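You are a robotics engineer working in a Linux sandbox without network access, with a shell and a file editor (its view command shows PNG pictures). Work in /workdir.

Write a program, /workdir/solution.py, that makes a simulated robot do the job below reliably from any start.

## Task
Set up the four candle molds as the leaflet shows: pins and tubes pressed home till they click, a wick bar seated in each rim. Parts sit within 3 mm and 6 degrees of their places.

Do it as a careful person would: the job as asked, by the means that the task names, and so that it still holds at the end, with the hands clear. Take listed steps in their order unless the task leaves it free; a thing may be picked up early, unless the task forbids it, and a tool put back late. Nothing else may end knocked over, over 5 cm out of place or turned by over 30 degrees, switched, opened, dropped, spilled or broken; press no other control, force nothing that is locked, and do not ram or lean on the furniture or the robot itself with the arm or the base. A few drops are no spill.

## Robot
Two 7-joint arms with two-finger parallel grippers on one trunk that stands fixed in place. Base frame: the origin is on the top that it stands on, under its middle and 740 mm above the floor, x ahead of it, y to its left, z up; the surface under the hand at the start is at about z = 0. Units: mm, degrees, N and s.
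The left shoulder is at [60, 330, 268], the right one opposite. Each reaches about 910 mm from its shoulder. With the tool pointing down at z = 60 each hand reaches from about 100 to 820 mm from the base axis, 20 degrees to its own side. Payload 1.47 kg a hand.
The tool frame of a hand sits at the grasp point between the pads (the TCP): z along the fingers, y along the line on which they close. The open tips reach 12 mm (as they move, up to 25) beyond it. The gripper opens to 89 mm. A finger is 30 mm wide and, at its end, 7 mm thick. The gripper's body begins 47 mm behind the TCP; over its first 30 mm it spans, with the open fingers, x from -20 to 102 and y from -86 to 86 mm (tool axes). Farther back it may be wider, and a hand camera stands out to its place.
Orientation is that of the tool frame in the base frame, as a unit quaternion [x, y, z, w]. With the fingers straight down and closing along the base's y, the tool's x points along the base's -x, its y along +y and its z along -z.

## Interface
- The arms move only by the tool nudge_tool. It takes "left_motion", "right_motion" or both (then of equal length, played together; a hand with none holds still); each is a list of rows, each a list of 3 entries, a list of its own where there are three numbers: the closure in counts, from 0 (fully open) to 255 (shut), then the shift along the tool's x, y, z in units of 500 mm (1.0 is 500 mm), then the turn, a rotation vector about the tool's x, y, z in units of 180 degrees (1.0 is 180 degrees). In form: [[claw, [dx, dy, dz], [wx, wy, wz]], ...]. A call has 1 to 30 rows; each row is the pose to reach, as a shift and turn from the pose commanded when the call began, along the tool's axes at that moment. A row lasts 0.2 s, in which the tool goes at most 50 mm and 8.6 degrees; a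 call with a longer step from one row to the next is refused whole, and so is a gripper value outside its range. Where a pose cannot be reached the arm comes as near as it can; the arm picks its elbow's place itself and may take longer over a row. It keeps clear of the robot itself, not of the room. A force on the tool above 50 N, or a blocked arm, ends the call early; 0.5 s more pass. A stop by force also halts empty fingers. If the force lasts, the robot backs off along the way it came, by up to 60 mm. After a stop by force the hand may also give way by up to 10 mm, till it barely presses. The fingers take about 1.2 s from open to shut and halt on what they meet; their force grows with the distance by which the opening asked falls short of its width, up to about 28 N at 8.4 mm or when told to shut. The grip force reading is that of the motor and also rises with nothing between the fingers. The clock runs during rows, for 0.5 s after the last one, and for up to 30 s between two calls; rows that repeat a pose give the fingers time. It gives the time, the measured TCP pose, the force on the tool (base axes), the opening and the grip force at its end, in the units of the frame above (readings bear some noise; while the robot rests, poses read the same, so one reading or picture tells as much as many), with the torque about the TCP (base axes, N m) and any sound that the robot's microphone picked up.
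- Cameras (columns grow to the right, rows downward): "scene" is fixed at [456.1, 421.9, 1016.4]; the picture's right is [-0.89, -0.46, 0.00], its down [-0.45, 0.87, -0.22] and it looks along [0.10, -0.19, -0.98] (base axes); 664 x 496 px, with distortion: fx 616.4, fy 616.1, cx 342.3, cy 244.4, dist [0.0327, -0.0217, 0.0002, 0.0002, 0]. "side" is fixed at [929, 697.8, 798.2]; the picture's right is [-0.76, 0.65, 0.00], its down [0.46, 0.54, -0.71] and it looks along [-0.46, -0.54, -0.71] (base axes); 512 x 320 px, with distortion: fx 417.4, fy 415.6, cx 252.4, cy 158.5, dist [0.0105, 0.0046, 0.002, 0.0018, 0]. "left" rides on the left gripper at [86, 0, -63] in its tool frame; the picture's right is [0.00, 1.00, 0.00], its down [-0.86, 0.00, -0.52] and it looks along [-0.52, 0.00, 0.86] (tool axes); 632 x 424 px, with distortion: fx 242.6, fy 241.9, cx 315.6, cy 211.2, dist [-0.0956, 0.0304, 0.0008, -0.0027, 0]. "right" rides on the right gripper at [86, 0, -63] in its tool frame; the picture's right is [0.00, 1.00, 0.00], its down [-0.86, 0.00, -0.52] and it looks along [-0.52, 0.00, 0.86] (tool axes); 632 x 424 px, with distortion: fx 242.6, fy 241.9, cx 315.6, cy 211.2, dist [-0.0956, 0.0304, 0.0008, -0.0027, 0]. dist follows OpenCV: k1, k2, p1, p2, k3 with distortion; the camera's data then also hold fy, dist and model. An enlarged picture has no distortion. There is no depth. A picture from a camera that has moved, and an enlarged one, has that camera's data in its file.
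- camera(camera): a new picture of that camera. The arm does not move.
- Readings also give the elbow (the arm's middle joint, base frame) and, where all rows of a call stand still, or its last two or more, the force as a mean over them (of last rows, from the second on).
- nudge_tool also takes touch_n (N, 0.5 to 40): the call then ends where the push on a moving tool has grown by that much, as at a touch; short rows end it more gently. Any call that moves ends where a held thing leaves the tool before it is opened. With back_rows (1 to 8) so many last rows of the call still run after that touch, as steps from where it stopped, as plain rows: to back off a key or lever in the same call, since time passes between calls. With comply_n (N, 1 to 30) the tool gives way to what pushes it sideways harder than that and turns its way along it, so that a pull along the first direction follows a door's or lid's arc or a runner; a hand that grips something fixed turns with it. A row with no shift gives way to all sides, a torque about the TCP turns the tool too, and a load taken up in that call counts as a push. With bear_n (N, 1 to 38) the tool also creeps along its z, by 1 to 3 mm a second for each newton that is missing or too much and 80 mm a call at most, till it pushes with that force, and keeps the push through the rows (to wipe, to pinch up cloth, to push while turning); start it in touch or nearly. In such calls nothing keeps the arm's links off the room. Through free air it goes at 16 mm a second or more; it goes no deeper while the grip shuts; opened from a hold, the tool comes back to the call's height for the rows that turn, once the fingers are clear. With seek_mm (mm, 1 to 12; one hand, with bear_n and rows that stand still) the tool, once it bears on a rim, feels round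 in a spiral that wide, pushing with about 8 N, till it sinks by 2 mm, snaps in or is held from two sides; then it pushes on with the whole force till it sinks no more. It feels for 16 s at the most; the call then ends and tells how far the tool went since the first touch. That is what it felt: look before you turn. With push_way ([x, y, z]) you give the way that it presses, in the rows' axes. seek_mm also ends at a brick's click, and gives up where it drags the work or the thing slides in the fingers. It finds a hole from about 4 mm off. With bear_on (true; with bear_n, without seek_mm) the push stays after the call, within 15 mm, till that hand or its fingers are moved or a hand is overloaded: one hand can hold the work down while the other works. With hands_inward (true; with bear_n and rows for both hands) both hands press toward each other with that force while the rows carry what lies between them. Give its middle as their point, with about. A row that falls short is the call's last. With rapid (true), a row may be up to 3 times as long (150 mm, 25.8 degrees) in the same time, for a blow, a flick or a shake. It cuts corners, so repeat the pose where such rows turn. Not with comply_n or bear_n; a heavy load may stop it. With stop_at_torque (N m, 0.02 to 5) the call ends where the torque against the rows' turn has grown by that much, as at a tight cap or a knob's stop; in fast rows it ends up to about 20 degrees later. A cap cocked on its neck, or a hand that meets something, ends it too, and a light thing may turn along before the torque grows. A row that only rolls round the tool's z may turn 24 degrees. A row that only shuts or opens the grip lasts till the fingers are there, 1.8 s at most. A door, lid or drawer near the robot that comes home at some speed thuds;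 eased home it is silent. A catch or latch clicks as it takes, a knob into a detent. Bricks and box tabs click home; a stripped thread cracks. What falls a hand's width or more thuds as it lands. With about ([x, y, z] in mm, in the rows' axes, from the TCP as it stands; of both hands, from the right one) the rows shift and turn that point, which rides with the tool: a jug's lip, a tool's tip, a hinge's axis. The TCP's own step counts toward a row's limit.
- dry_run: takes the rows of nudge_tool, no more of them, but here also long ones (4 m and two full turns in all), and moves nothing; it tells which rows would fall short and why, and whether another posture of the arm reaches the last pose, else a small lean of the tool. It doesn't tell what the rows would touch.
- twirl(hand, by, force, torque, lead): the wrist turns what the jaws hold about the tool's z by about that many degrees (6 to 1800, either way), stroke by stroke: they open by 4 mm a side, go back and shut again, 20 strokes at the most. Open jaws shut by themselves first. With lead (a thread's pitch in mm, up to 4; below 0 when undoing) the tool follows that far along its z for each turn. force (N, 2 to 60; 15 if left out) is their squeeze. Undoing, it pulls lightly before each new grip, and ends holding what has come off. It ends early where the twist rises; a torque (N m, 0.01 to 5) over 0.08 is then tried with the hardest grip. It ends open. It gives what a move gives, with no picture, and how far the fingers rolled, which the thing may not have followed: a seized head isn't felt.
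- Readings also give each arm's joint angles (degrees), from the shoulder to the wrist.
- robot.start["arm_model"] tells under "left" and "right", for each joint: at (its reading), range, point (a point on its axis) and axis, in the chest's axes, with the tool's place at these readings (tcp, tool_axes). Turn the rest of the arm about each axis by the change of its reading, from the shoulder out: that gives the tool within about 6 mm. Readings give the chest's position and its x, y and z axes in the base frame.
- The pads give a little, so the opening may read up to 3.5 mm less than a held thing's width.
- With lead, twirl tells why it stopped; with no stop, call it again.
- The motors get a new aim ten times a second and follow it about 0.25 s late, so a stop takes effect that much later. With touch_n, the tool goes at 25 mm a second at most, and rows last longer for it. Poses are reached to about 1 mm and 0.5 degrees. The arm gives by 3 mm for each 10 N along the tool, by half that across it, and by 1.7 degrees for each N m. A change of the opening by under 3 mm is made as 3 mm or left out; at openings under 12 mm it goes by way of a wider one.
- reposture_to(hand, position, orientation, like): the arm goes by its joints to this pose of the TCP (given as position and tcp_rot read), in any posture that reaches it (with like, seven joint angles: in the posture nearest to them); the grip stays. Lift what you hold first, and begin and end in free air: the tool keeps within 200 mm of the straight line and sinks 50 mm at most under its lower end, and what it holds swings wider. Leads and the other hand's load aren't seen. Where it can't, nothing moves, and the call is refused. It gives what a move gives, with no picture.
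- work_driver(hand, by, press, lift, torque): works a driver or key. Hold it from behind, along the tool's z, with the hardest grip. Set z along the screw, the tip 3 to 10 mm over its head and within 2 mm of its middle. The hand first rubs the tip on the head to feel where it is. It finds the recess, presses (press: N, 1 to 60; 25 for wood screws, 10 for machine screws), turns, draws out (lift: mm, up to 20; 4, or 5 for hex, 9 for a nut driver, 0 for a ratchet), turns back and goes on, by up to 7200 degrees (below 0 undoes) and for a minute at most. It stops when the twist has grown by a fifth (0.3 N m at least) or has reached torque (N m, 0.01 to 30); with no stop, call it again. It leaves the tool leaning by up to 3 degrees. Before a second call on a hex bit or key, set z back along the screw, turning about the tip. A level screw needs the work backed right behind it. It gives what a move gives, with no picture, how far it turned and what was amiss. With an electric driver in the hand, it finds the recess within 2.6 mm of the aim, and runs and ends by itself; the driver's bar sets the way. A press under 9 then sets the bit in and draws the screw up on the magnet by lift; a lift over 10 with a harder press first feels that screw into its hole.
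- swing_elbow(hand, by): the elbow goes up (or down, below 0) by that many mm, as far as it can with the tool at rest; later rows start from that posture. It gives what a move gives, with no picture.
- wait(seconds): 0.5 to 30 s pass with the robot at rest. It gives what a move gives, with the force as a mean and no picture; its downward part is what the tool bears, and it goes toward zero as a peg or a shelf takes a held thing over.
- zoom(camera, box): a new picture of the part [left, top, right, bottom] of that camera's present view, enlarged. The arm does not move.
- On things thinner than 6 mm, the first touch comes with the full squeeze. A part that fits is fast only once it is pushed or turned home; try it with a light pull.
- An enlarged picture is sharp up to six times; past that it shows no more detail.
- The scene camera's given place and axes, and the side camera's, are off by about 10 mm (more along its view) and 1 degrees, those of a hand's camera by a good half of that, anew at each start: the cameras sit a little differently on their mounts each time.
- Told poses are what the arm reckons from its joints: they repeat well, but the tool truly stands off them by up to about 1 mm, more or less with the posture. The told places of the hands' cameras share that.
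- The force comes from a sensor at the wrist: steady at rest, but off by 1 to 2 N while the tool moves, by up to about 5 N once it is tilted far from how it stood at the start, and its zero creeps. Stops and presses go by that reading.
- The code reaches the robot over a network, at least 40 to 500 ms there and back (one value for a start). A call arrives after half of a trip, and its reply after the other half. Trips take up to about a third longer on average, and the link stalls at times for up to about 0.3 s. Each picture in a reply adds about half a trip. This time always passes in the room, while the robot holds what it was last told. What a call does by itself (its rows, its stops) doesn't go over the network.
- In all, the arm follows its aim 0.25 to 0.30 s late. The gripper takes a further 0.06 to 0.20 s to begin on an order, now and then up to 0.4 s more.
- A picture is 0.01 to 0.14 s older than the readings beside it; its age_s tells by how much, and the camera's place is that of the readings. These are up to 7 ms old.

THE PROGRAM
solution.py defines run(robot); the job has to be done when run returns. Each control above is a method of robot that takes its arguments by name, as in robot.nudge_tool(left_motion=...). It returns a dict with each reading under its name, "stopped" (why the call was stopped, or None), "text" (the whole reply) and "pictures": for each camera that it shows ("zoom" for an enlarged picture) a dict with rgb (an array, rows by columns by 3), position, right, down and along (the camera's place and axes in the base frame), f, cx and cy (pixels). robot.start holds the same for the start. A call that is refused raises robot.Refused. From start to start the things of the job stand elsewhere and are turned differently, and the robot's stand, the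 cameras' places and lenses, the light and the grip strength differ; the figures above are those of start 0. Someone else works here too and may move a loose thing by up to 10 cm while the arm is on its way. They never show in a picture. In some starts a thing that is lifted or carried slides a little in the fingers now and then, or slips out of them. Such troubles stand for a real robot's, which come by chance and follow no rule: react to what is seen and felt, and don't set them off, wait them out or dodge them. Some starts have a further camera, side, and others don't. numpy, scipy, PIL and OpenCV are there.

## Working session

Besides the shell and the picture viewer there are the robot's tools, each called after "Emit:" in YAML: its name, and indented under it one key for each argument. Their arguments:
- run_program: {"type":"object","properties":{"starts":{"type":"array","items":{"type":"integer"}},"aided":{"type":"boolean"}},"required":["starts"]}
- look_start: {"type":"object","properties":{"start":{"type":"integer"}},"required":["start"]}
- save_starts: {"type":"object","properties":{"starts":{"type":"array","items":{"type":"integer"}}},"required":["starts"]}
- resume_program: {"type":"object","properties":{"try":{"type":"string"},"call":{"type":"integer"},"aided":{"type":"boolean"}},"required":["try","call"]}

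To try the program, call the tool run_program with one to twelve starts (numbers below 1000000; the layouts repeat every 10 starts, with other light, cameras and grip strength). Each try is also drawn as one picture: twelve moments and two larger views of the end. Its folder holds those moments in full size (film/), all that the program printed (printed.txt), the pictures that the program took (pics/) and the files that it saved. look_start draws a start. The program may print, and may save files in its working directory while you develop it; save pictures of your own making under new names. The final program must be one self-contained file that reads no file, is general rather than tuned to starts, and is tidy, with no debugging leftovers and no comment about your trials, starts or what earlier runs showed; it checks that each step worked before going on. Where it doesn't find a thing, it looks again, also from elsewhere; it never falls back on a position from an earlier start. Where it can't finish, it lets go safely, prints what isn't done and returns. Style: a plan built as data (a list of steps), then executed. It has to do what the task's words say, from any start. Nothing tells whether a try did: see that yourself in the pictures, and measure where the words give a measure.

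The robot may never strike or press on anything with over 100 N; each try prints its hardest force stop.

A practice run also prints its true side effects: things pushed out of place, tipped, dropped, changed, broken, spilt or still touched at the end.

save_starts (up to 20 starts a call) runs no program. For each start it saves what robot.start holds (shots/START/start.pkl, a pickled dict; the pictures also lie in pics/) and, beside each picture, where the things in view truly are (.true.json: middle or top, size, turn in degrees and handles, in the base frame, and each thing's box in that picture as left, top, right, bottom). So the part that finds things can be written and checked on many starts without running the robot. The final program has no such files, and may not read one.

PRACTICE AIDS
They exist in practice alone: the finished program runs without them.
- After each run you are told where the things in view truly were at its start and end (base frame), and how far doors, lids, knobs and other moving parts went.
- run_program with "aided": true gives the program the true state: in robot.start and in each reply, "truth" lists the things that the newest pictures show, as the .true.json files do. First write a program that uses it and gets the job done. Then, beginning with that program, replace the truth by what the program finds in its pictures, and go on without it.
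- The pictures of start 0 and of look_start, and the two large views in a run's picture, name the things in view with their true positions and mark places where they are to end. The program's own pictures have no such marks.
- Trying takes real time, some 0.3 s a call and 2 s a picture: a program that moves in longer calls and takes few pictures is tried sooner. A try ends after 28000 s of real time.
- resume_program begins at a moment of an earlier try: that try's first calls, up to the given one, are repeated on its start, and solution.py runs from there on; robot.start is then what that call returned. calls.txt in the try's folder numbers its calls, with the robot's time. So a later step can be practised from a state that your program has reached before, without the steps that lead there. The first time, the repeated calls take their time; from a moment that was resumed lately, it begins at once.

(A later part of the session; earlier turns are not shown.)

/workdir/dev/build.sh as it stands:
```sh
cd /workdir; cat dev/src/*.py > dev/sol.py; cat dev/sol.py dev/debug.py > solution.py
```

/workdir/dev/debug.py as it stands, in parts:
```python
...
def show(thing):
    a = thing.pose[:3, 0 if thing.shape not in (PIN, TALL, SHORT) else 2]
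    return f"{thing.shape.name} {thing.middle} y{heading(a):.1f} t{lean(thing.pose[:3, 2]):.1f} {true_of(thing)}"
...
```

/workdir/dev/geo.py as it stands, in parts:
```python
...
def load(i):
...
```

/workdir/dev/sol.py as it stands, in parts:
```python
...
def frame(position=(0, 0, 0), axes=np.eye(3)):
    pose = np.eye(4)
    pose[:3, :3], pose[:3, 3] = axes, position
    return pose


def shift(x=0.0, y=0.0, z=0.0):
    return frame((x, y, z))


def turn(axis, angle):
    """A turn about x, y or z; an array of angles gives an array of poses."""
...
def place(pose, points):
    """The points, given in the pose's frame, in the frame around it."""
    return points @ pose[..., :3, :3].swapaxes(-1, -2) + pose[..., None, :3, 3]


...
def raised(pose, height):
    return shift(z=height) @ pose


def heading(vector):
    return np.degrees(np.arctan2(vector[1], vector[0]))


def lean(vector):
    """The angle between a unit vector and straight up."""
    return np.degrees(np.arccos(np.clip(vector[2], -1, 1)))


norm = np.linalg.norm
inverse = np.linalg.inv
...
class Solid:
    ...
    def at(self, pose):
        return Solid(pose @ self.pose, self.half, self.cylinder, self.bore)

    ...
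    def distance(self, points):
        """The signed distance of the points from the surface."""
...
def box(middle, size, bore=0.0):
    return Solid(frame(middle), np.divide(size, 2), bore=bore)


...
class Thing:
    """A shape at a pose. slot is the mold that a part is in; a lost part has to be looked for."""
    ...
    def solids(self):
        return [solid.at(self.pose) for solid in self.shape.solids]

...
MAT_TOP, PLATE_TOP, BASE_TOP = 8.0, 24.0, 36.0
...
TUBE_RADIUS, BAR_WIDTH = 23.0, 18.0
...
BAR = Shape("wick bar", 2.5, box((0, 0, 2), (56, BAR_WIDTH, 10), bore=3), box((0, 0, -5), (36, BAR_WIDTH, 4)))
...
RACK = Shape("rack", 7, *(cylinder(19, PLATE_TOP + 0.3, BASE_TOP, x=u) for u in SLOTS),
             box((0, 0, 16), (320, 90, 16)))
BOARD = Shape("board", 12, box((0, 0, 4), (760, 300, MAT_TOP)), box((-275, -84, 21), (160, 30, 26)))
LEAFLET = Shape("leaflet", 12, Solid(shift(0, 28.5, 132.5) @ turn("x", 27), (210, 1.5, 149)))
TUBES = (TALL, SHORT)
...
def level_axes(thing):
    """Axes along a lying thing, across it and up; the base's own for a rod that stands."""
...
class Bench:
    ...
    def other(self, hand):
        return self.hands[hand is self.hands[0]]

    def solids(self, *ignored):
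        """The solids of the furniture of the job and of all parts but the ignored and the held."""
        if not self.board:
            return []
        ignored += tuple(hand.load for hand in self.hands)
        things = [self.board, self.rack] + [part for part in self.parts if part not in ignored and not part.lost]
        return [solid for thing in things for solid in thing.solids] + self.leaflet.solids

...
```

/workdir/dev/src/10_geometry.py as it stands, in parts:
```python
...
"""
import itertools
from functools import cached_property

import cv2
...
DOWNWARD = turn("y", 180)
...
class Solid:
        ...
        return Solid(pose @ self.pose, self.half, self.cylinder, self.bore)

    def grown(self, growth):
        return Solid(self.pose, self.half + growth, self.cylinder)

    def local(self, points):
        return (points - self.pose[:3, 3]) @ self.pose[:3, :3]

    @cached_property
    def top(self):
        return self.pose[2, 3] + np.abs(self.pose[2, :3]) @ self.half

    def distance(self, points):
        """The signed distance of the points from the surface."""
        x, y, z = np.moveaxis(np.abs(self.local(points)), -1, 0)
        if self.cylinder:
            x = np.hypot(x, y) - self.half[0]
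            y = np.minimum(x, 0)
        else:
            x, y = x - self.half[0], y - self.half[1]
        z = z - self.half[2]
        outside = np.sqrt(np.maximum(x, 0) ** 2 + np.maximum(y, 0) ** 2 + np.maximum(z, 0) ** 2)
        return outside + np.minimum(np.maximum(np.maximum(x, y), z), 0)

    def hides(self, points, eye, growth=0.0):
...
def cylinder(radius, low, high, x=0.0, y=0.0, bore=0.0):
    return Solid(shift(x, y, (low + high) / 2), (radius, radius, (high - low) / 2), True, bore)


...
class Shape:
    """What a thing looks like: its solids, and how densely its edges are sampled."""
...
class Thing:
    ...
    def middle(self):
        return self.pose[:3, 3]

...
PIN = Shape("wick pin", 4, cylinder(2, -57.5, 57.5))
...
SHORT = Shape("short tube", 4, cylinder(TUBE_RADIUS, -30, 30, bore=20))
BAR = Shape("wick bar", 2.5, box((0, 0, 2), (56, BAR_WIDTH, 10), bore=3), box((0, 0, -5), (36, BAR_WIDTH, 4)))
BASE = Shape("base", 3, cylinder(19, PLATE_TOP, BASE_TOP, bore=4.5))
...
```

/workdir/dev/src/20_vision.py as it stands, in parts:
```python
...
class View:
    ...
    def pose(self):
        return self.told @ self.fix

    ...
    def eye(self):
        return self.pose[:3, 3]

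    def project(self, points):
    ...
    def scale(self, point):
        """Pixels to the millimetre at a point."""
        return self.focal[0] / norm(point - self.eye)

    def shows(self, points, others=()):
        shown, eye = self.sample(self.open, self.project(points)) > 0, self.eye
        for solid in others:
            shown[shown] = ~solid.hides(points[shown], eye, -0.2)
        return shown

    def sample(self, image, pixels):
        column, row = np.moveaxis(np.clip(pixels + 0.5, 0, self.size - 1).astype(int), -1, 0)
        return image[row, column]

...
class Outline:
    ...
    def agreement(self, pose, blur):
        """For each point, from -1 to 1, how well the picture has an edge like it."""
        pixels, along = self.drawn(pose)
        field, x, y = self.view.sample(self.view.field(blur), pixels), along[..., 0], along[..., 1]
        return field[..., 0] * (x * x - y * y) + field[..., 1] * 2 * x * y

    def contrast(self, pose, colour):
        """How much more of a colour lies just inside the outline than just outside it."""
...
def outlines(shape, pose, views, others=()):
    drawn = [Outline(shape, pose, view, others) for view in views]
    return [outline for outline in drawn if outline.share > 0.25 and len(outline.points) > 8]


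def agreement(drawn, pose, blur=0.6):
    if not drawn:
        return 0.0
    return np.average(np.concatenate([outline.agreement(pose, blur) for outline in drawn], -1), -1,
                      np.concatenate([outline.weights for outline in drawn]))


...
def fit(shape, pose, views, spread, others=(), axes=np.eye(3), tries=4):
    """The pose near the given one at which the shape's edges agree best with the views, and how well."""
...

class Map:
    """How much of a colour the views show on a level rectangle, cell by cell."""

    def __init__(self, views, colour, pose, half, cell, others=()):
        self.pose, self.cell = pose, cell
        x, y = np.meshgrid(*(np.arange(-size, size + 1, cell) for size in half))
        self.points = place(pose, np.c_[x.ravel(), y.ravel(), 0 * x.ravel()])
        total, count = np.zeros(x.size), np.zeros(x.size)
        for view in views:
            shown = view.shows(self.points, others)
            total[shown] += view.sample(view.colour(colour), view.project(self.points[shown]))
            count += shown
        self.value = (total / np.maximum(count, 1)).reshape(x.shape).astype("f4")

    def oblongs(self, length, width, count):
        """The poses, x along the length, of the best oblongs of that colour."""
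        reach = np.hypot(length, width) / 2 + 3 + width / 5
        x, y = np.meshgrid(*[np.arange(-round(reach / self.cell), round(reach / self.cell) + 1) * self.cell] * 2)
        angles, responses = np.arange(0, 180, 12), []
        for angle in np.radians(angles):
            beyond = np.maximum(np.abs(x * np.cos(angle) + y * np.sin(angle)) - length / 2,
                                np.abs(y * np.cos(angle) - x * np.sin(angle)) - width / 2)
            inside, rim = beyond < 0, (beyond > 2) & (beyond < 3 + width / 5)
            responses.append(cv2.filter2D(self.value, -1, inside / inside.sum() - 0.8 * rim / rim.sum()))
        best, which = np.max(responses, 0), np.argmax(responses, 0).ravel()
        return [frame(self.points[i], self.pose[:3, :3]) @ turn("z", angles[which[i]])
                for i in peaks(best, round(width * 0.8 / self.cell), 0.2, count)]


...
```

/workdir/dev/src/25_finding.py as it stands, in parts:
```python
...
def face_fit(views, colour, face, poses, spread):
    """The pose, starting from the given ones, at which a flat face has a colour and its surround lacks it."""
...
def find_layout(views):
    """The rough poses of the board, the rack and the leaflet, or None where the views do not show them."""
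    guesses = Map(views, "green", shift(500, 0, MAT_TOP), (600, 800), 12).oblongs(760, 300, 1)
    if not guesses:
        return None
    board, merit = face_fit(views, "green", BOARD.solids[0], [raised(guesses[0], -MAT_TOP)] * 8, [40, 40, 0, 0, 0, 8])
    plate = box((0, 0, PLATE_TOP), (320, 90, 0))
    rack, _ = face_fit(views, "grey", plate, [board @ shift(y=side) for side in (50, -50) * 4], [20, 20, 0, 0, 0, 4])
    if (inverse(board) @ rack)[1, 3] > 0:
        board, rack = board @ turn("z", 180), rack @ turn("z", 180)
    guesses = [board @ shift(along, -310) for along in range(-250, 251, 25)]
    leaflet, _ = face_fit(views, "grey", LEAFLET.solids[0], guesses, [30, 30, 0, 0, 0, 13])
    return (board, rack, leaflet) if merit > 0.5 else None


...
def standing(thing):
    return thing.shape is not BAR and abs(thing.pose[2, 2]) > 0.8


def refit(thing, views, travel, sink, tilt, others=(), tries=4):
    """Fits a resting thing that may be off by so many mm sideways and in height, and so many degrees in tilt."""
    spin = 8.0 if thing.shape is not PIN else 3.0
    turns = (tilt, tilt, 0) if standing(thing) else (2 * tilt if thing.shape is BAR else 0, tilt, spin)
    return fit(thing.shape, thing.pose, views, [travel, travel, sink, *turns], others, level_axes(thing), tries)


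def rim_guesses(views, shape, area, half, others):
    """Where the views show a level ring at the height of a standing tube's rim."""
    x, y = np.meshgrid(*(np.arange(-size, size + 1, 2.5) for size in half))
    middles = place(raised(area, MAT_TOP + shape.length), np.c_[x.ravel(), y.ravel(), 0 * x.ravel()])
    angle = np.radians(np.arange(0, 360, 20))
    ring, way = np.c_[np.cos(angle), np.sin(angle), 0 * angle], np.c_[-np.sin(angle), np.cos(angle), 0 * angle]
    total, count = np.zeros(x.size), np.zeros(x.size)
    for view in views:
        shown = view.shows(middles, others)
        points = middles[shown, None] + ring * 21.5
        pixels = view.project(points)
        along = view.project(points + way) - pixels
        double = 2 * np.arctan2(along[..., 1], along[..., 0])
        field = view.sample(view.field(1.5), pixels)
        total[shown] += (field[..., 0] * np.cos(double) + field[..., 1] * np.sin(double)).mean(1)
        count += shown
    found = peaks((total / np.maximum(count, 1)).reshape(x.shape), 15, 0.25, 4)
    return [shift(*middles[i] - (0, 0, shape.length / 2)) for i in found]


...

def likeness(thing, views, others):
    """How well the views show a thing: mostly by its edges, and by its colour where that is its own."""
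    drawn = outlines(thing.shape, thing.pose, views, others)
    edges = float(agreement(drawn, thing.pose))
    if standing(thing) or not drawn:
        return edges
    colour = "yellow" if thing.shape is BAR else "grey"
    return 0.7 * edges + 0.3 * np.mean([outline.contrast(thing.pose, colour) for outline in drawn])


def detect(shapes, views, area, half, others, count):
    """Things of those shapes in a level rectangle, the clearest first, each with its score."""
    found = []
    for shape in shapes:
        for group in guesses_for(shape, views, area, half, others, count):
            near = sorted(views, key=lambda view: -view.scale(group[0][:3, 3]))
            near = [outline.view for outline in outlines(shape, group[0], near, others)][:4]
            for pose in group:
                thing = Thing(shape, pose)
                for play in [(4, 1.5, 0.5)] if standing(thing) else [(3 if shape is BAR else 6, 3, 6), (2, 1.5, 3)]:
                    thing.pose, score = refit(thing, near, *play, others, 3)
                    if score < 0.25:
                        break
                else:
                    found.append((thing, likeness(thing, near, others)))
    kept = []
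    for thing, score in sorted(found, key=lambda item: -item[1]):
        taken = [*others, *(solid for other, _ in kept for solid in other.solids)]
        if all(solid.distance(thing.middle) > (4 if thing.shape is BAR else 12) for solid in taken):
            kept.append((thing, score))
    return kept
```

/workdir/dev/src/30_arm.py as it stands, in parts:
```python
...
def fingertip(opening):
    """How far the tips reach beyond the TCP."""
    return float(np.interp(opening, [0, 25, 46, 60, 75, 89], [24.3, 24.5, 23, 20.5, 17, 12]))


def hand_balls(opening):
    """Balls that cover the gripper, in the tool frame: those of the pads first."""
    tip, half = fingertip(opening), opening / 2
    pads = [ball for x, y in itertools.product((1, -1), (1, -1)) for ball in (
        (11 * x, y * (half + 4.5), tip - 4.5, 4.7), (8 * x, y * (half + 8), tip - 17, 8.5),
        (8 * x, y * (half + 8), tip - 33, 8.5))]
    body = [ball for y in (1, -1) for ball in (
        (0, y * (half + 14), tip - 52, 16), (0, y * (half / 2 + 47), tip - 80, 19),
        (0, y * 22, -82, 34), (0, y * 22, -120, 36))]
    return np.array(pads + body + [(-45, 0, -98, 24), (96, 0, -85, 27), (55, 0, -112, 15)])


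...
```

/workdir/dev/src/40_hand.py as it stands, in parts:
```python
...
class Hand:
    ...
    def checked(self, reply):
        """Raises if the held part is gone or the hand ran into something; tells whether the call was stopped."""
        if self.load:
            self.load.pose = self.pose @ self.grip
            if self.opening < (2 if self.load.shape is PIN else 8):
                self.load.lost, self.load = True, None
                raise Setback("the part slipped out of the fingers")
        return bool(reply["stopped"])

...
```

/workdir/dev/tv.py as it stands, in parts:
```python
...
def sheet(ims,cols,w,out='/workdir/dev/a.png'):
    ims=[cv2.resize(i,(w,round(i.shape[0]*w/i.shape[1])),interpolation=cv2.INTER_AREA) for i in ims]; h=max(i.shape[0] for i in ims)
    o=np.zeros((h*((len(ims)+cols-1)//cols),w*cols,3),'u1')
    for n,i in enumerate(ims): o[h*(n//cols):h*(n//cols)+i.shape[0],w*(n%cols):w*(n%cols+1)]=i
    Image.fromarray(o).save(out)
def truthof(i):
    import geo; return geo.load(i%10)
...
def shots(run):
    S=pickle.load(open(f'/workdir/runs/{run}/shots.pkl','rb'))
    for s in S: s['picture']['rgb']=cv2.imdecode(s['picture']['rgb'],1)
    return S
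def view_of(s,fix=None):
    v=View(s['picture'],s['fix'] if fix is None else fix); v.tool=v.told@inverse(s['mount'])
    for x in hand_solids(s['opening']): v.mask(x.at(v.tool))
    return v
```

```bash
cd /workdir/dev && cp -r src src_v1 && python3 - <<'EOF'
import re
v=open('src/20_vision.py').read()
v=v[:v.index('\n\nclass Map:')]
open('src/20_vision.py','w').write(v)
f=open('src/25_finding.py').read()
f=f.replace('''    guesses = Map(views, "green", shift(500, 0, MAT_TOP), (600, 800), 12).oblongs(760, 300, 1)
''','''    guesses = Patch(views, shift(500), (600, 800)).oblongs("green", MAT_TOP, 12, 760, 300, 1)
''')
f=f[:f.index('def rim_guesses')]
f+='''def likeness(thing, views, others):
    """How well the views show a thing: mostly by its edges, and by its colour where that is its own."""
    drawn = outlines(thing.shape, thing.pose, views, others)
    edges = float(agreement(drawn, thing.pose))
    if standing(thing) or not drawn:
        return edges
    colour = "yellow" if thing.shape is BAR else "grey"
    return 0.7 * edges + 0.3 * np.mean([outline.contrast(thing.pose, colour) for outline in drawn])


def peaks(image, size, least, count):
    """The flat indices of the highest local maxima."""
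    found = np.flatnonzero((image == ndimage.maximum_filter(image, size)) & (image > least))
    return found[np.argsort(-image.ravel()[found])][:count]


class Patch:
    """A level rectangle to search in some views. others are the known solids, table the top that is seen under it."""

    def __init__(self, views, pose, half, others=(), table=None):
        self.views, self.pose, self.half, self.others, self.table = views, pose, half, others, table

    def grid(self, height, cell):
        x, y = np.meshgrid(*(np.arange(-size, size + 1, cell) for size in self.half))
        return place(raised(self.pose, height), np.dstack([x, y, 0 * x]))

    def painted(self, colour, points):
        """For each point, how much of a colour the views show there, and whether any of them shows it."""
        total, count = np.zeros((2, *points.shape[:-1]), "f4")
        for view in self.views:
            shown = view.shows(points, self.others)
            if self.table:
                shown &= self.table.distance(view.eye + (points - view.eye) / (1 - points[..., 2:] / view.eye[2])) < 1
            total[shown] += view.sample(view.colour(colour), view.project(points[shown]))
            count += shown
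        return np.dstack([total / np.maximum(count, 1), np.minimum(count, 1)])

    def oblongs(self, colour, height, cell, length, width, count):
        """The poses, x along the length, of the best oblongs of a colour."""
        points = self.grid(height, cell)
        painted = self.painted(colour, points)
        reach = round((np.hypot(length, width) / 2 + 3 + width / 5) / cell)
        x, y = np.meshgrid(*[np.arange(-reach, reach + 1) * cell] * 2)
        angles, responses = np.arange(0, 180, 12), []
        for angle in np.radians(angles):
            beyond = np.maximum(np.abs(x * np.cos(angle) + y * np.sin(angle)) - length / 2,
                                np.abs(y * np.cos(angle) - x * np.sin(angle)) - width / 2)
            inside, rim = (cv2.filter2D(painted, -1, zone / zone.sum(), borderType=cv2.BORDER_CONSTANT)
                           for zone in (beyond < 0, (beyond > 2) & (beyond < 3 + width / 5)))
            responses.append(inside[..., 0] / (0.4 + 0.6 * inside[..., 1]) - 0.8 * rim[..., 0] / (rim[..., 1] + 0.01))
        best, which = np.max(responses, 0), np.argmax(responses, 0).ravel()
        return [frame(points.reshape(-1, 3)[i], self.pose[:3, :3]) @ turn("z", angles[which[i]])
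                for i in peaks(best, round(width * 0.8 / cell), 0.2, count)]

    def rims(self, shape, count):
        """The poses of standing tubes whose rims the views seem to show."""
        middles = self.grid(MAT_TOP + shape.length, 2.5)
        angle = np.radians(np.arange(0, 360, 20))
        ring, way = np.c_[np.cos(angle), np.sin(angle), 0 * angle], np.c_[-np.sin(angle), np.cos(angle), 0 * angle]
        total, seen = np.zeros((2, *middles.shape[:-1]))
        for view in self.views:
            shown = view.shows(middles, self.others)
            points = middles[shown][:, None] + ring * 21.5
            pixels = view.project(points)
            along = view.project(points + way) - pixels
            double = 2 * np.arctan2(along[..., 1], along[..., 0])
            field = view.sample(view.field(max(1.5, round(view.scale(self.pose[:3, 3])))), pixels)
            total[shown] += (field[..., 0] * np.cos(double) + field[..., 1] * np.sin(double)).mean(1)
            seen += shown
        return [shift(*middles.reshape(-1, 3)[i] - (0, 0, shape.length / 2))
                for i in peaks(total / np.maximum(seen, 1), 15, 0.2, count)]

    def guesses(self, shape, count):
        if shape is BAR:
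            spots = self.oblongs("yellow", 16, 2, 56, BAR_WIDTH, count)
            return [spot @ shift(z=-2) @ turn("x", roll) for spot in spots for roll in (0, 90, -90, 180)]
        spots = self.oblongs("grey", 32, 3, shape.length, 2 * TUBE_RADIUS, count)
        return [spot @ shift(z=-2) @ turn("y", 90) for spot in spots] + self.rims(shape, min(count, 4))

    def fitted(self, thing):
        """Fits a guess to the nearest views and returns its likeness."""
        near = sorted(self.views, key=lambda view: -view.scale(thing.middle))
        near = [outline.view for outline in outlines(thing.shape, thing.pose, near, self.others)][:4]
        rough = (3, 3, 3, 6) if thing.shape is BAR else (10, 5, 3, 6)
        for play in [(4, 4, 1.5, 0.3)] if standing(thing) else [rough, (2, 2, 1.5, 3)]:
            thing.pose, score = refit(thing, near, *play, self.others, 3)
            if score < 0.2:
                return 0.0
        return likeness(thing, near, self.others)

    def detect(self, shapes, count, hints=()):
        """Things of those shapes, the clearest first, each with its likeness."""
        things = [*hints, *(Thing(shape, pose) for shape in shapes for pose in self.guesses(shape, count))]
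        kept = []
        for thing, score in sorted([(thing, self.fitted(thing)) for thing in things], key=lambda item: -item[1]):
            taken = [*self.others, *(solid for other, _ in kept for solid in other.solids)]
            if score > 0.25 and all(solid.distance(thing.middle) > (4 if thing.shape is BAR else 12) for solid in taken):
                kept.append((thing, score))
        return kept


def table_top(views, board):
    """The table as far as the views show it in front of the board, where the grey floor begins."""
    patch = Patch(views, board @ shift(y=260), (380, 100))
    painted = patch.painted("grey", patch.grid(0, 4))
    floor = painted[..., 0].sum(1) > 0.5 * painted[..., 1].sum(1)
    edge = 152 + 4 * (floor.argmax() if floor.any() else len(floor))
    return box((0, edge - 1000, 0), (4000, 2000, 0)).at(board)
'''
f=f.replace('''def refit(thing, views, travel, sink, tilt, others=(), tries=4):
    """Fits a resting thing that may be off by so many mm sideways and in height, and so many degrees in tilt."""''','''def refit(thing, views, along, across, sink, tilt, others=(), tries=4):
    """Fits a resting thing that may be off by so many mm along, across and in height, and so many degrees in tilt."""''').replace('[travel, travel, sink, *turns]','[along, across, sink, *turns]')
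open('src/25_finding.py','w').write(f)
EOF
sh build.sh; cat > t6.py <<'EOF'
from tv import *
import geo
np.set_printoptions(precision=1)
ims=[]
for i in range(20,30):
    S=shots(f'017_start{i}'); fix=S[8]['fix']; V=[view_of(s,fix) for s in S[:9]]; board,rack,leaf=[Thing(a,b) for a,b in zip((BOARD,RACK,LEAFLET),S[8]['layout'])]; T=truthof(i); t0=time.time()
    board.pose,sb=fit(BOARD,rack.pose@shift(y=50),V,[6,6,.5,0,0,1.5],rack.solids+leaf.solids)
    leaf.pose,_=face_fit(V,'grey',LEAFLET.solids[0],[leaf.pose]*8,[15,15,0,0,0,3])
    leaf.pose,sl=fit(LEAFLET,leaf.pose,V,[5,5,0,0,0,1])
    table=table_top(V,board.pose)
    print(i,'edge',(inverse(board.pose)@table.pose)[1,3]+1000)
    others=board.solids+rack.solids+leaf.solids; items=[(BOARD,board.pose),(RACK,rack.pose),(LEAFLET,leaf.pose)]
    for shapes in ((BAR,),TUBES):
        t0=time.time(); D=Patch(V,board.pose,(480,240),others,table).detect(shapes,7); o=''
        for th,sc in D[:6]:
            c=[t for t in T if th.shape.name.split()[-1] in t['name']]; t=min(c,key=lambda t:norm(t['centre']-th.middle)); e=norm(t['centre']-th.middle)
            if e>25: o+=f' | X {sc:.2f}'; continue
            ye=(heading(th.pose[:,0 if th.shape is BAR else 2])-t['yaw']-(th.shape is not BAR)*90+90)%180-90
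            o+=f" | {sc:.2f} e{e:.0f} y{ye:.0f} t{lean(th.pose[:3,2]):.0f}/{t['tilt']}"+('' if th.shape.name[:4]==t['name'][:4] else ' KIND'); items.append((th.shape,th.pose))
        print('   ',round(time.time()-t0,1),o)
EOF
python3 t6.py
```

```text
20 edge 196.0
    1.3 
    3.3 
21 edge 356.0
    3.0  | 0.76 e2 y0 t3/0 | 0.51 e1 y0 t87/90 | X 0.25
    5.4  | 0.61 e2 y1 t91/90 | 0.52 e1 y-0 t90/90
22 edge 283.9999999999999
    1.0 
    2.9 
23 edge 196.0
    4.9  | 0.87 e1 y0 t6/0 | 0.85 e1 y-0 t4/0 | 0.82 e1 y1 t2/0 | 0.79 e1 y0 t2/0
    5.8  | 0.69 e2 y0 t90/90 | 0.62 e2 y-2 t91/90 | 0.58 e1 y-0 t90/90 | 0.57 e15 y-0 t97/82 KIND | X 0.35 | X 0.27
24 edge 196.00000000000023
    1.2 
    3.6 
25 edge 196.0
    4.7  | 0.89 e1 y0 t2/0 | 0.82 e2 y-0 t3/0 | 0.72 e1 y0 t2/0
    6.8  | 0.68 e1 y0 t90/90 | 0.62 e2 y-1 t88/90 | 0.62 e1 y-1 t91/90 | 0.59 e1 y-0 t89/90
26 edge 196.0000000000001
    1.3 
    4.0 
27 edge 195.99999999999977
    1.2 
    3.3  | X 0.33 | X 0.29
28 edge 200.0000000000001
    5.3  | 0.84 e1 y1 t4/0 | 0.79 e2 y0 t2/0 | 0.77 e1 y0 t2/0 | 0.76 e2 y-0 t19/18
    6.8  | 0.68 e3 y-0 t90/90 | 0.66 e2 y-0 t90/90 | 0.62 e3 y-1 t91/90 | 0.59 e3 y0 t90/90
29 edge 195.9999999999999
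    5.2  | 0.86 e3 y-0 t1/0 | 0.85 e3 y-1 t2/0 | 0.77 e2 y-0 t33/34
    6.4  | 0.69 e3 y0 t90/90 | 0.64 e2 y-1 t81/99 | 0.63 e3 y1 t102/103 | 0.59 e4 y0 t89/90 | X 0.26 | X 0.25
```

```bash
cd /workdir/dev && cat > t7.py <<'EOF'
from tv import *
np.set_printoptions(precision=2,linewidth=200)
ims=[]
for i in range(20,30):
    S=shots(f'017_start{i}'); fix=S[8]['fix']; V=[view_of(s,fix) for s in S[:9]]; board,rack,leaf=S[8]['layout']
    board=rack@shift(y=50)
    for v in V:
        c=v.rgb/(v.rgb.sum(2,keepdims=True)+20); v.fields['rb']=c[...,0]-c[...,2]
    p=Patch(V,board@shift(y=260),(380,100)); g=p.grid(0,8)
    o=[]
    for n in ('rb','grey'):
        a=p.painted(n,g); o.append((a[...,0].sum(1)/a[...,1].sum(1))[[1,3,5,6,8,14,20]])
    print(i,*o)
    if i in (21,22): ims.append(V[1].rgb.astype('u1'))
sheet(ims,2,632)
EOF
python3 t7.py
```

```text
20 [0.2  0.21 0.11 0.06 0.06 0.04 0.05] [0.   0.   0.05 0.87 0.88 0.91 0.88]
21 [0.21 0.21 0.15 0.09 0.09 0.08 0.08] [0.   0.   0.   0.24 0.22 0.4  0.37]
22 [0.21 0.22 0.16 0.09 0.08 0.08 0.07] [0.1  0.05 0.01 0.3  0.38 0.39 0.49]
23 [0.15 0.15 0.1  0.05 0.05 0.04 0.04] [0.12 0.1  0.17 0.95 0.92 0.94 0.93]
24 [0.18 0.18 0.11 0.05 0.05 0.04 0.05] [0.07 0.06 0.21 0.89 0.91 0.92 0.89]
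25 [0.15 0.16 0.11 0.04 0.04 0.04 0.04] [0.16 0.1  0.2  0.94 0.95 0.92 0.97]
26 [0.17 0.18 0.12 0.05 0.05 0.04 0.04] [0.13 0.1  0.13 0.83 0.84 0.84 0.86]
27 [0.18 0.18 0.11 0.06 0.07 0.05 0.05] [0.05 0.06 0.07 0.71 0.63 0.8  0.77]
28 [0.19 0.19 0.14 0.07 0.07 0.06 0.06] [0.04 0.02 0.06 0.6  0.62 0.62 0.64]
29 [0.18 0.17 0.14 0.05 0.04 0.04 0.04] [0.1  0.07 0.04 0.93 0.97 0.96 0.98]
```

View /workdir/dev/a.png

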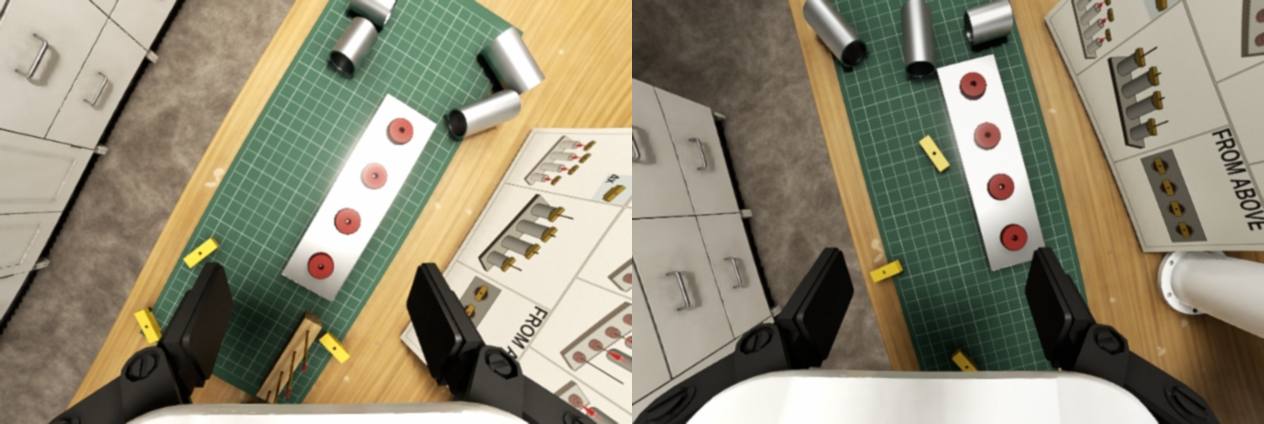

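```bash
cd /workdir/dev && python3 - <<'EOF'
f=open('src/25_finding.py').read()
f=f[:f.index('def table_top')]+'''def table_top(views, board):
    """The table as far as it reaches in front of the board: to where its wood gives way to the floor."""
    patch = Patch(views, board @ shift(y=260), (380, 100))
    painted = patch.painted("wood", patch.grid(0, 4)).sum(1)
    wood = painted[:, 0] / (painted[:, 1] + 1)
    drop = wood[:-4] - wood[4:]
    edge = 166 + 4 * (drop.argmax() if drop.max() > 0.2 else len(drop))
    return box((0, edge - 1000, 0), (4000, 2000, 20)).at(board)
'''
open('src/25_finding.py','w').write(f)
v=open('src/20_vision.py').read()
v=v.replace('''                    "grey":''','''                    "wood": [(red - blue) / 0.25],
                    "grey":''')
open('src/20_vision.py','w').write(v)
EOF
sh build.sh; python3 t6.py
```

```text
20 edge 198.0
    5.9  | 0.84 e1 y0 t6/0 | 0.82 e1 y-1 t4/0 | 0.80 e1 y1 t2/0 | 0.68 e1 y-1 t85/90
    6.3  | 0.73 e1 y-3 t93/90 | 0.68 e2 y-0 t88/90 | 0.63 e2 y3 t87/90 | 0.56 e1 y-0 t90/90 | X 0.27
21 edge 198.0
    5.5  | 0.85 e2 y0 t1/0 | 0.76 e2 y0 t3/0 | 0.70 e2 y0 t6/0 | 0.44 e2 y-2 t73/90 | X 0.26
    6.1  | 0.61 e2 y1 t91/90 | 0.59 e1 y-1 t89/90 | 0.53 e1 y-0 t90/90 | 0.51 e2 y-0 t90/90
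22 edge 197.9999999999999
    4.7  | 0.86 e1 y-0 t1/0 | 0.81 e2 y-0 t23/23 | 0.81 e2 y0 t3/0 | 0.79 e2 y0 t6/8
    6.2  | 0.68 e3 y0 t90/90 | 0.65 e2 y-0 t90/90 | 0.60 e1 y0 t100/79 | 0.60 e1 y-1 t91/90
23 edge 198.0
    6.1  | 0.87 e1 y0 t5/0 | 0.85 e1 y-0 t4/0 | 0.82 e1 y1 t2/0 | 0.79 e1 y0 t2/0
    6.5  | 0.69 e2 y0 t90/90 | 0.62 e2 y-2 t91/90 | 0.59 e1 y-0 t90/90 | 0.57 e15 y-0 t97/82 KIND | X 0.36
24 edge 198.0
    7.1  | 0.83 e2 y1 t4/0 | 0.83 e1 y0 t4/0 | 0.78 e1 y-0 t15/16 | 0.60 e2 y1 t4/0
    6.2  | 0.69 e1 y-1 t91/90 | 0.57 e1 y-0 t89/90 | 0.57 e2 y1 t99/99 | 0.45 e1 y-1 t90/90
25 edge 198.0
    5.0  | 0.89 e1 y0 t2/0 | 0.82 e2 y-0 t3/0 | 0.81 e2 y-0 t7/7 | 0.72 e1 y0 t2/0
    6.6  | 0.68 e1 y0 t90/90 | 0.62 e1 y-1 t91/90 | 0.62 e2 y-1 t88/90 | 0.59 e1 y-0 t89/90
26 edge 198.0
    7.4  | 0.89 e2 y-0 t16/0 | 0.89 e1 y-1 t11/0 | 0.79 e2 y0 t3/0 | 0.73 e1 y-0 t6/6
    7.0  | 0.68 e1 y-1 t91/90 | 0.65 e1 y-1 t89/90 | 0.62 e2 y-0 t90/90 | 0.61 e2 y-2 t91/90
27 edge 198.0
    5.6  | 0.84 e2 y-0 t4/0 | 0.83 e1 y0 t1/0 | 0.83 e2 y0 t5/0 | 0.79 e1 y-0 t15/18
    5.7  | 0.76 e2 y-1 t92/90 | 0.63 e2 y1 t90/90 | 0.60 e1 y0 t90/90 | 0.52 e1 y-1 t90/90 | X 0.29
28 edge 198.0
    5.4  | 0.85 e1 y1 t4/0 | 0.79 e2 y0 t3/0 | 0.76 e1 y0 t2/0 | 0.76 e2 y-0 t19/18
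    7.4  | 0.68 e3 y-0 t90/90 | 0.66 e2 y-0 t90/90 | 0.63 e3 y-1 t91/90 | 0.59 e3 y0 t90/90
29 edge 198.0
    7.5  | 0.86 e3 y-0 t1/0 | 0.85 e3 y-1 t2/0 | 0.77 e2 y-0 t33/34 | 0.75 e3 y-1 t1/0 | X 0.36
    6.8  | 0.69 e3 y0 t90/90 | 0.64 e2 y-1 t81/99 | 0.62 e3 y1 t102/103 | 0.59 e5 y0 t89/90 | X 0.25 | X 0.25
```

```bash
cd /workdir/dev && python3 - <<'EOF'
import json,glob
Z={}
for f in glob.glob('/workdir/shots/*/pics/000_scene.true.json'):
    for t in json.load(open(f))['things']:
        if t['name'] in('mold rack','work board','wick pin'): Z.setdefault(t['name'],set()).add((t['centre'][2],tuple(t['foot_top_z'])))
print(Z)
print({k:v for k,v in t.items()})
EOF
python3 - <<'EOF'
g=open('/workdir/dev/src/10_geometry.py').read()
g=g.replace('''    @cached_property
    def top(self):
        return self.pose[2, 3] + np.abs(self.pose[2, :3]) @ self.half
''','''    @cached_property
    def top(self):
        x, y, z = np.abs(self.pose[2, :3]) * self.half
        return self.pose[2, 3] + z + (np.hypot(x, y) if self.cylinder else x + y)

    @property
    def bottom(self):
        return 2 * self.pose[2, 3] - self.top
''')
g=g.replace("import itertools\n","import itertools\nfrom collections import namedtuple\n")
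g=g.replace('''BAR = Shape(''','''TIP = Shape("pin's tip", 1, cylinder(2, 0, 12))
BAR = Shape(''')
open('/workdir/dev/src/10_geometry.py','w').write(g)
a=open('/workdir/dev/src/30_arm.py').read()
a=a.replace('''def hand_balls(opening):
    """Balls that cover the gripper, in the tool frame: those of the pads first."""
    tip, half = fingertip(opening), opening / 2
''','''def hand_balls(opening, closed=None):
    """Balls that cover the gripper, in the tool frame, pads first; with the tips as long as they get in closing."""
    tip, half = fingertip(closed or opening), opening / 2
''')
open('/workdir/dev/src/30_arm.py','w').write(a)
h=open('/workdir/dev/src/40_hand.py').read()
h=h.replace("self.opening < (2 if self.load.shape is PIN else 8)","self.opening < {PIN: 2.5, BAR: 8}.get(self.load.shape, 40)")
open('/workdir/dev/src/40_hand.py','w').write(h)
EOF
cat > src/45_grasps.py <<'EOF'


# ---------------------------------------------------------------- ways to take hold

# grip is the part's pose in the tool frame once the fingers are shut, widths the range that they then read.
# attitude is how the part can be put down again; with a direct grasp it can go straight into a mold.
Grasp = namedtuple("Grasp", "cost pose balls opening widths grip attitude direct")
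UPRIGHT = np.eye(4)


def hang(shape, grip, attitude, balls):
    """How far the part, and how far the hand, reach below the part's middle in an attitude."""
    part = -min(solid.at(attitude).bottom for solid in shape.solids)
    return part, (balls[:, 3] - place(attitude @ inverse(grip), balls[:, :3])[:, 2]).max()


def top_grasps(part):
    """Grasps on a standing pin or tube."""
    rod = part.pose @ turn("x", 180 * (part.pose[2, 2] < 0))
    top = part.shape.length / 2
    if part.shape is PIN:
        ways = [(0, 24, (2.5, 6), shift(z=top - 8))]
    else:
        ways = [(cost, opening, (43, 49), shift(z=top + 11.5)) for cost, opening in ((0, 68), (1, 56))]
        ways += [(2 + abs(tilt) / 30, 68, (43, 49), shift(z=top - 14) @ turn("y", tilt) @ shift(z=13))
                 for tilt in (25, -25, 45, 60)]
    for cost, opening, widths, way in ways:
        balls = hand_balls(opening, widths[1])
        for yaw in range(0, 360, 15):
            yield Grasp(cost, rod @ turn("z", yaw) @ way @ DOWNWARD, balls, opening, widths,
                        inverse(way @ DOWNWARD), UPRIGHT, cost < 2)


def tube_grasps(part):
    """Slanted grasps on a lying tube: square ones to stand it up, and skewed ones to fetch it from afar."""
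    level, half = frame(part.middle, level_axes(part)), part.shape.length / 2
    for (tilt, flip), offset, roll in itertools.product(
            [(52, 0), (44, 0), (60, 0), (66, 0), (36, 180), (28, 180), (20, 0), (0, 0)],
            (0, half - 24, half - 12, half - 4, 24 - half), (0, 15, -15)):
        way = turn("x", roll) @ turn("y", tilt) @ DOWNWARD @ turn("z", flip) @ shift(z=-13)
        grip = inverse(shift(offset) @ way) @ turn("y", 90)
        below, hand_below = hang(part.shape, grip, UPRIGHT, hand_balls(70, 46))
        stands = tilt > 25 and hand_below < below - 5
        cost = abs(tilt - 52) / 16 + abs(offset) / 20 + abs(roll) / 12 + 4 * (not stands)
        for skew, opening in [(0, 70), (0, 58), (12, 78), (-12, 78), (24, 88), (-24, 88),
                              *((skew, 88) for skew in (36, -36, 50, -50, 65, -65, 90))]:
            square, balls = abs(skew) < 30, hand_balls(opening, 46)
            for end in (0, 180):
                rod = level @ turn("z", end)
                pose = rod @ shift(offset) @ turn("z", skew) @ way
                if square:
                    yield Grasp(cost + abs(skew) / 10 + (opening < 60), pose, balls, opening, (43, 49), grip,
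                                UPRIGHT if stands else turn("y", 90), False)
                else:
                    yield Grasp(cost + 6, pose, balls, opening, (43, 80), inverse(pose) @ part.pose,
                                frame(axes=part.pose[:3, :3]), False)


def bar_grasps(part):
    """Grasps across a bar that lies plug down, and by the ends to turn it toward that or to move it."""
    level = frame(part.middle, level_axes(part))
    _, across, up = part.pose[:3, 2] @ level[:3, :3]
    roll = np.degrees(np.arctan2(-across, up))
    for flip in (0, 180):
        if abs(roll) < 40:
            for tilt, opening in itertools.product((0, 15, -15, 30, -30), (34, 25)):
                way = turn("z", flip) @ turn("y", tilt) @ shift(z=24.3 + abs(tilt) / 6) @ DOWNWARD
                yield Grasp(abs(tilt) / 10 + (opening < 30) / 2 + 2 * (abs(tilt) > 20),
                            part.pose @ way, hand_balls(opening), opening, (16, 20), inverse(way), UPRIGHT, not tilt)
        swing = np.clip(roll, -80, 80)
        attitude = turn("x", roll - swing)
        for tilt, opening in itertools.product(swing * 0.44 + np.array([0, 10, -10, 22, -22]), (74, 65)):
            below = part.middle[2] - min(solid.bottom for solid in part.solids)
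            depth = (below - 2 - 15 * abs(np.sin(np.radians(tilt)))) / np.cos(np.radians(tilt))
            pose = level @ turn("x", tilt) @ shift(z=fingertip(56) - depth) @ turn("z", 90 + flip) @ DOWNWARD
            grip, balls = inverse(pose) @ part.pose, hand_balls(opening, 56)
            below, hand_below = hang(BAR, grip, attitude, balls)
            if depth > -5.5 and hand_below < below + 7:
                yield Grasp(3 + abs(tilt - swing * 0.44) / 12 + (opening < 70), pose, balls, opening, (53, 59),
                            grip, attitude, False)


def grasps(part):
    if part.shape is BAR:
        return list(bar_grasps(part))
    return list(top_grasps(part) if standing(part) else tube_grasps(part))
EOF
```

```text
{'wick pin': {(66.0, (8.0, 123.0))}, 'work board': {(17.0, (0.0, 34.0))}, 'mold rack': {(22.0, (8.0, 36.0))}}
{'name': 'mold rack', 'centre': [496.0, -352.0, 22.0], 'size': [320.0, 90.0, 28.0], 'yaw': 135.0, 'tilt': 0, 'foot_top_z': [8.0, 36.0], 'box': [250, 172, 357, 275]}
```

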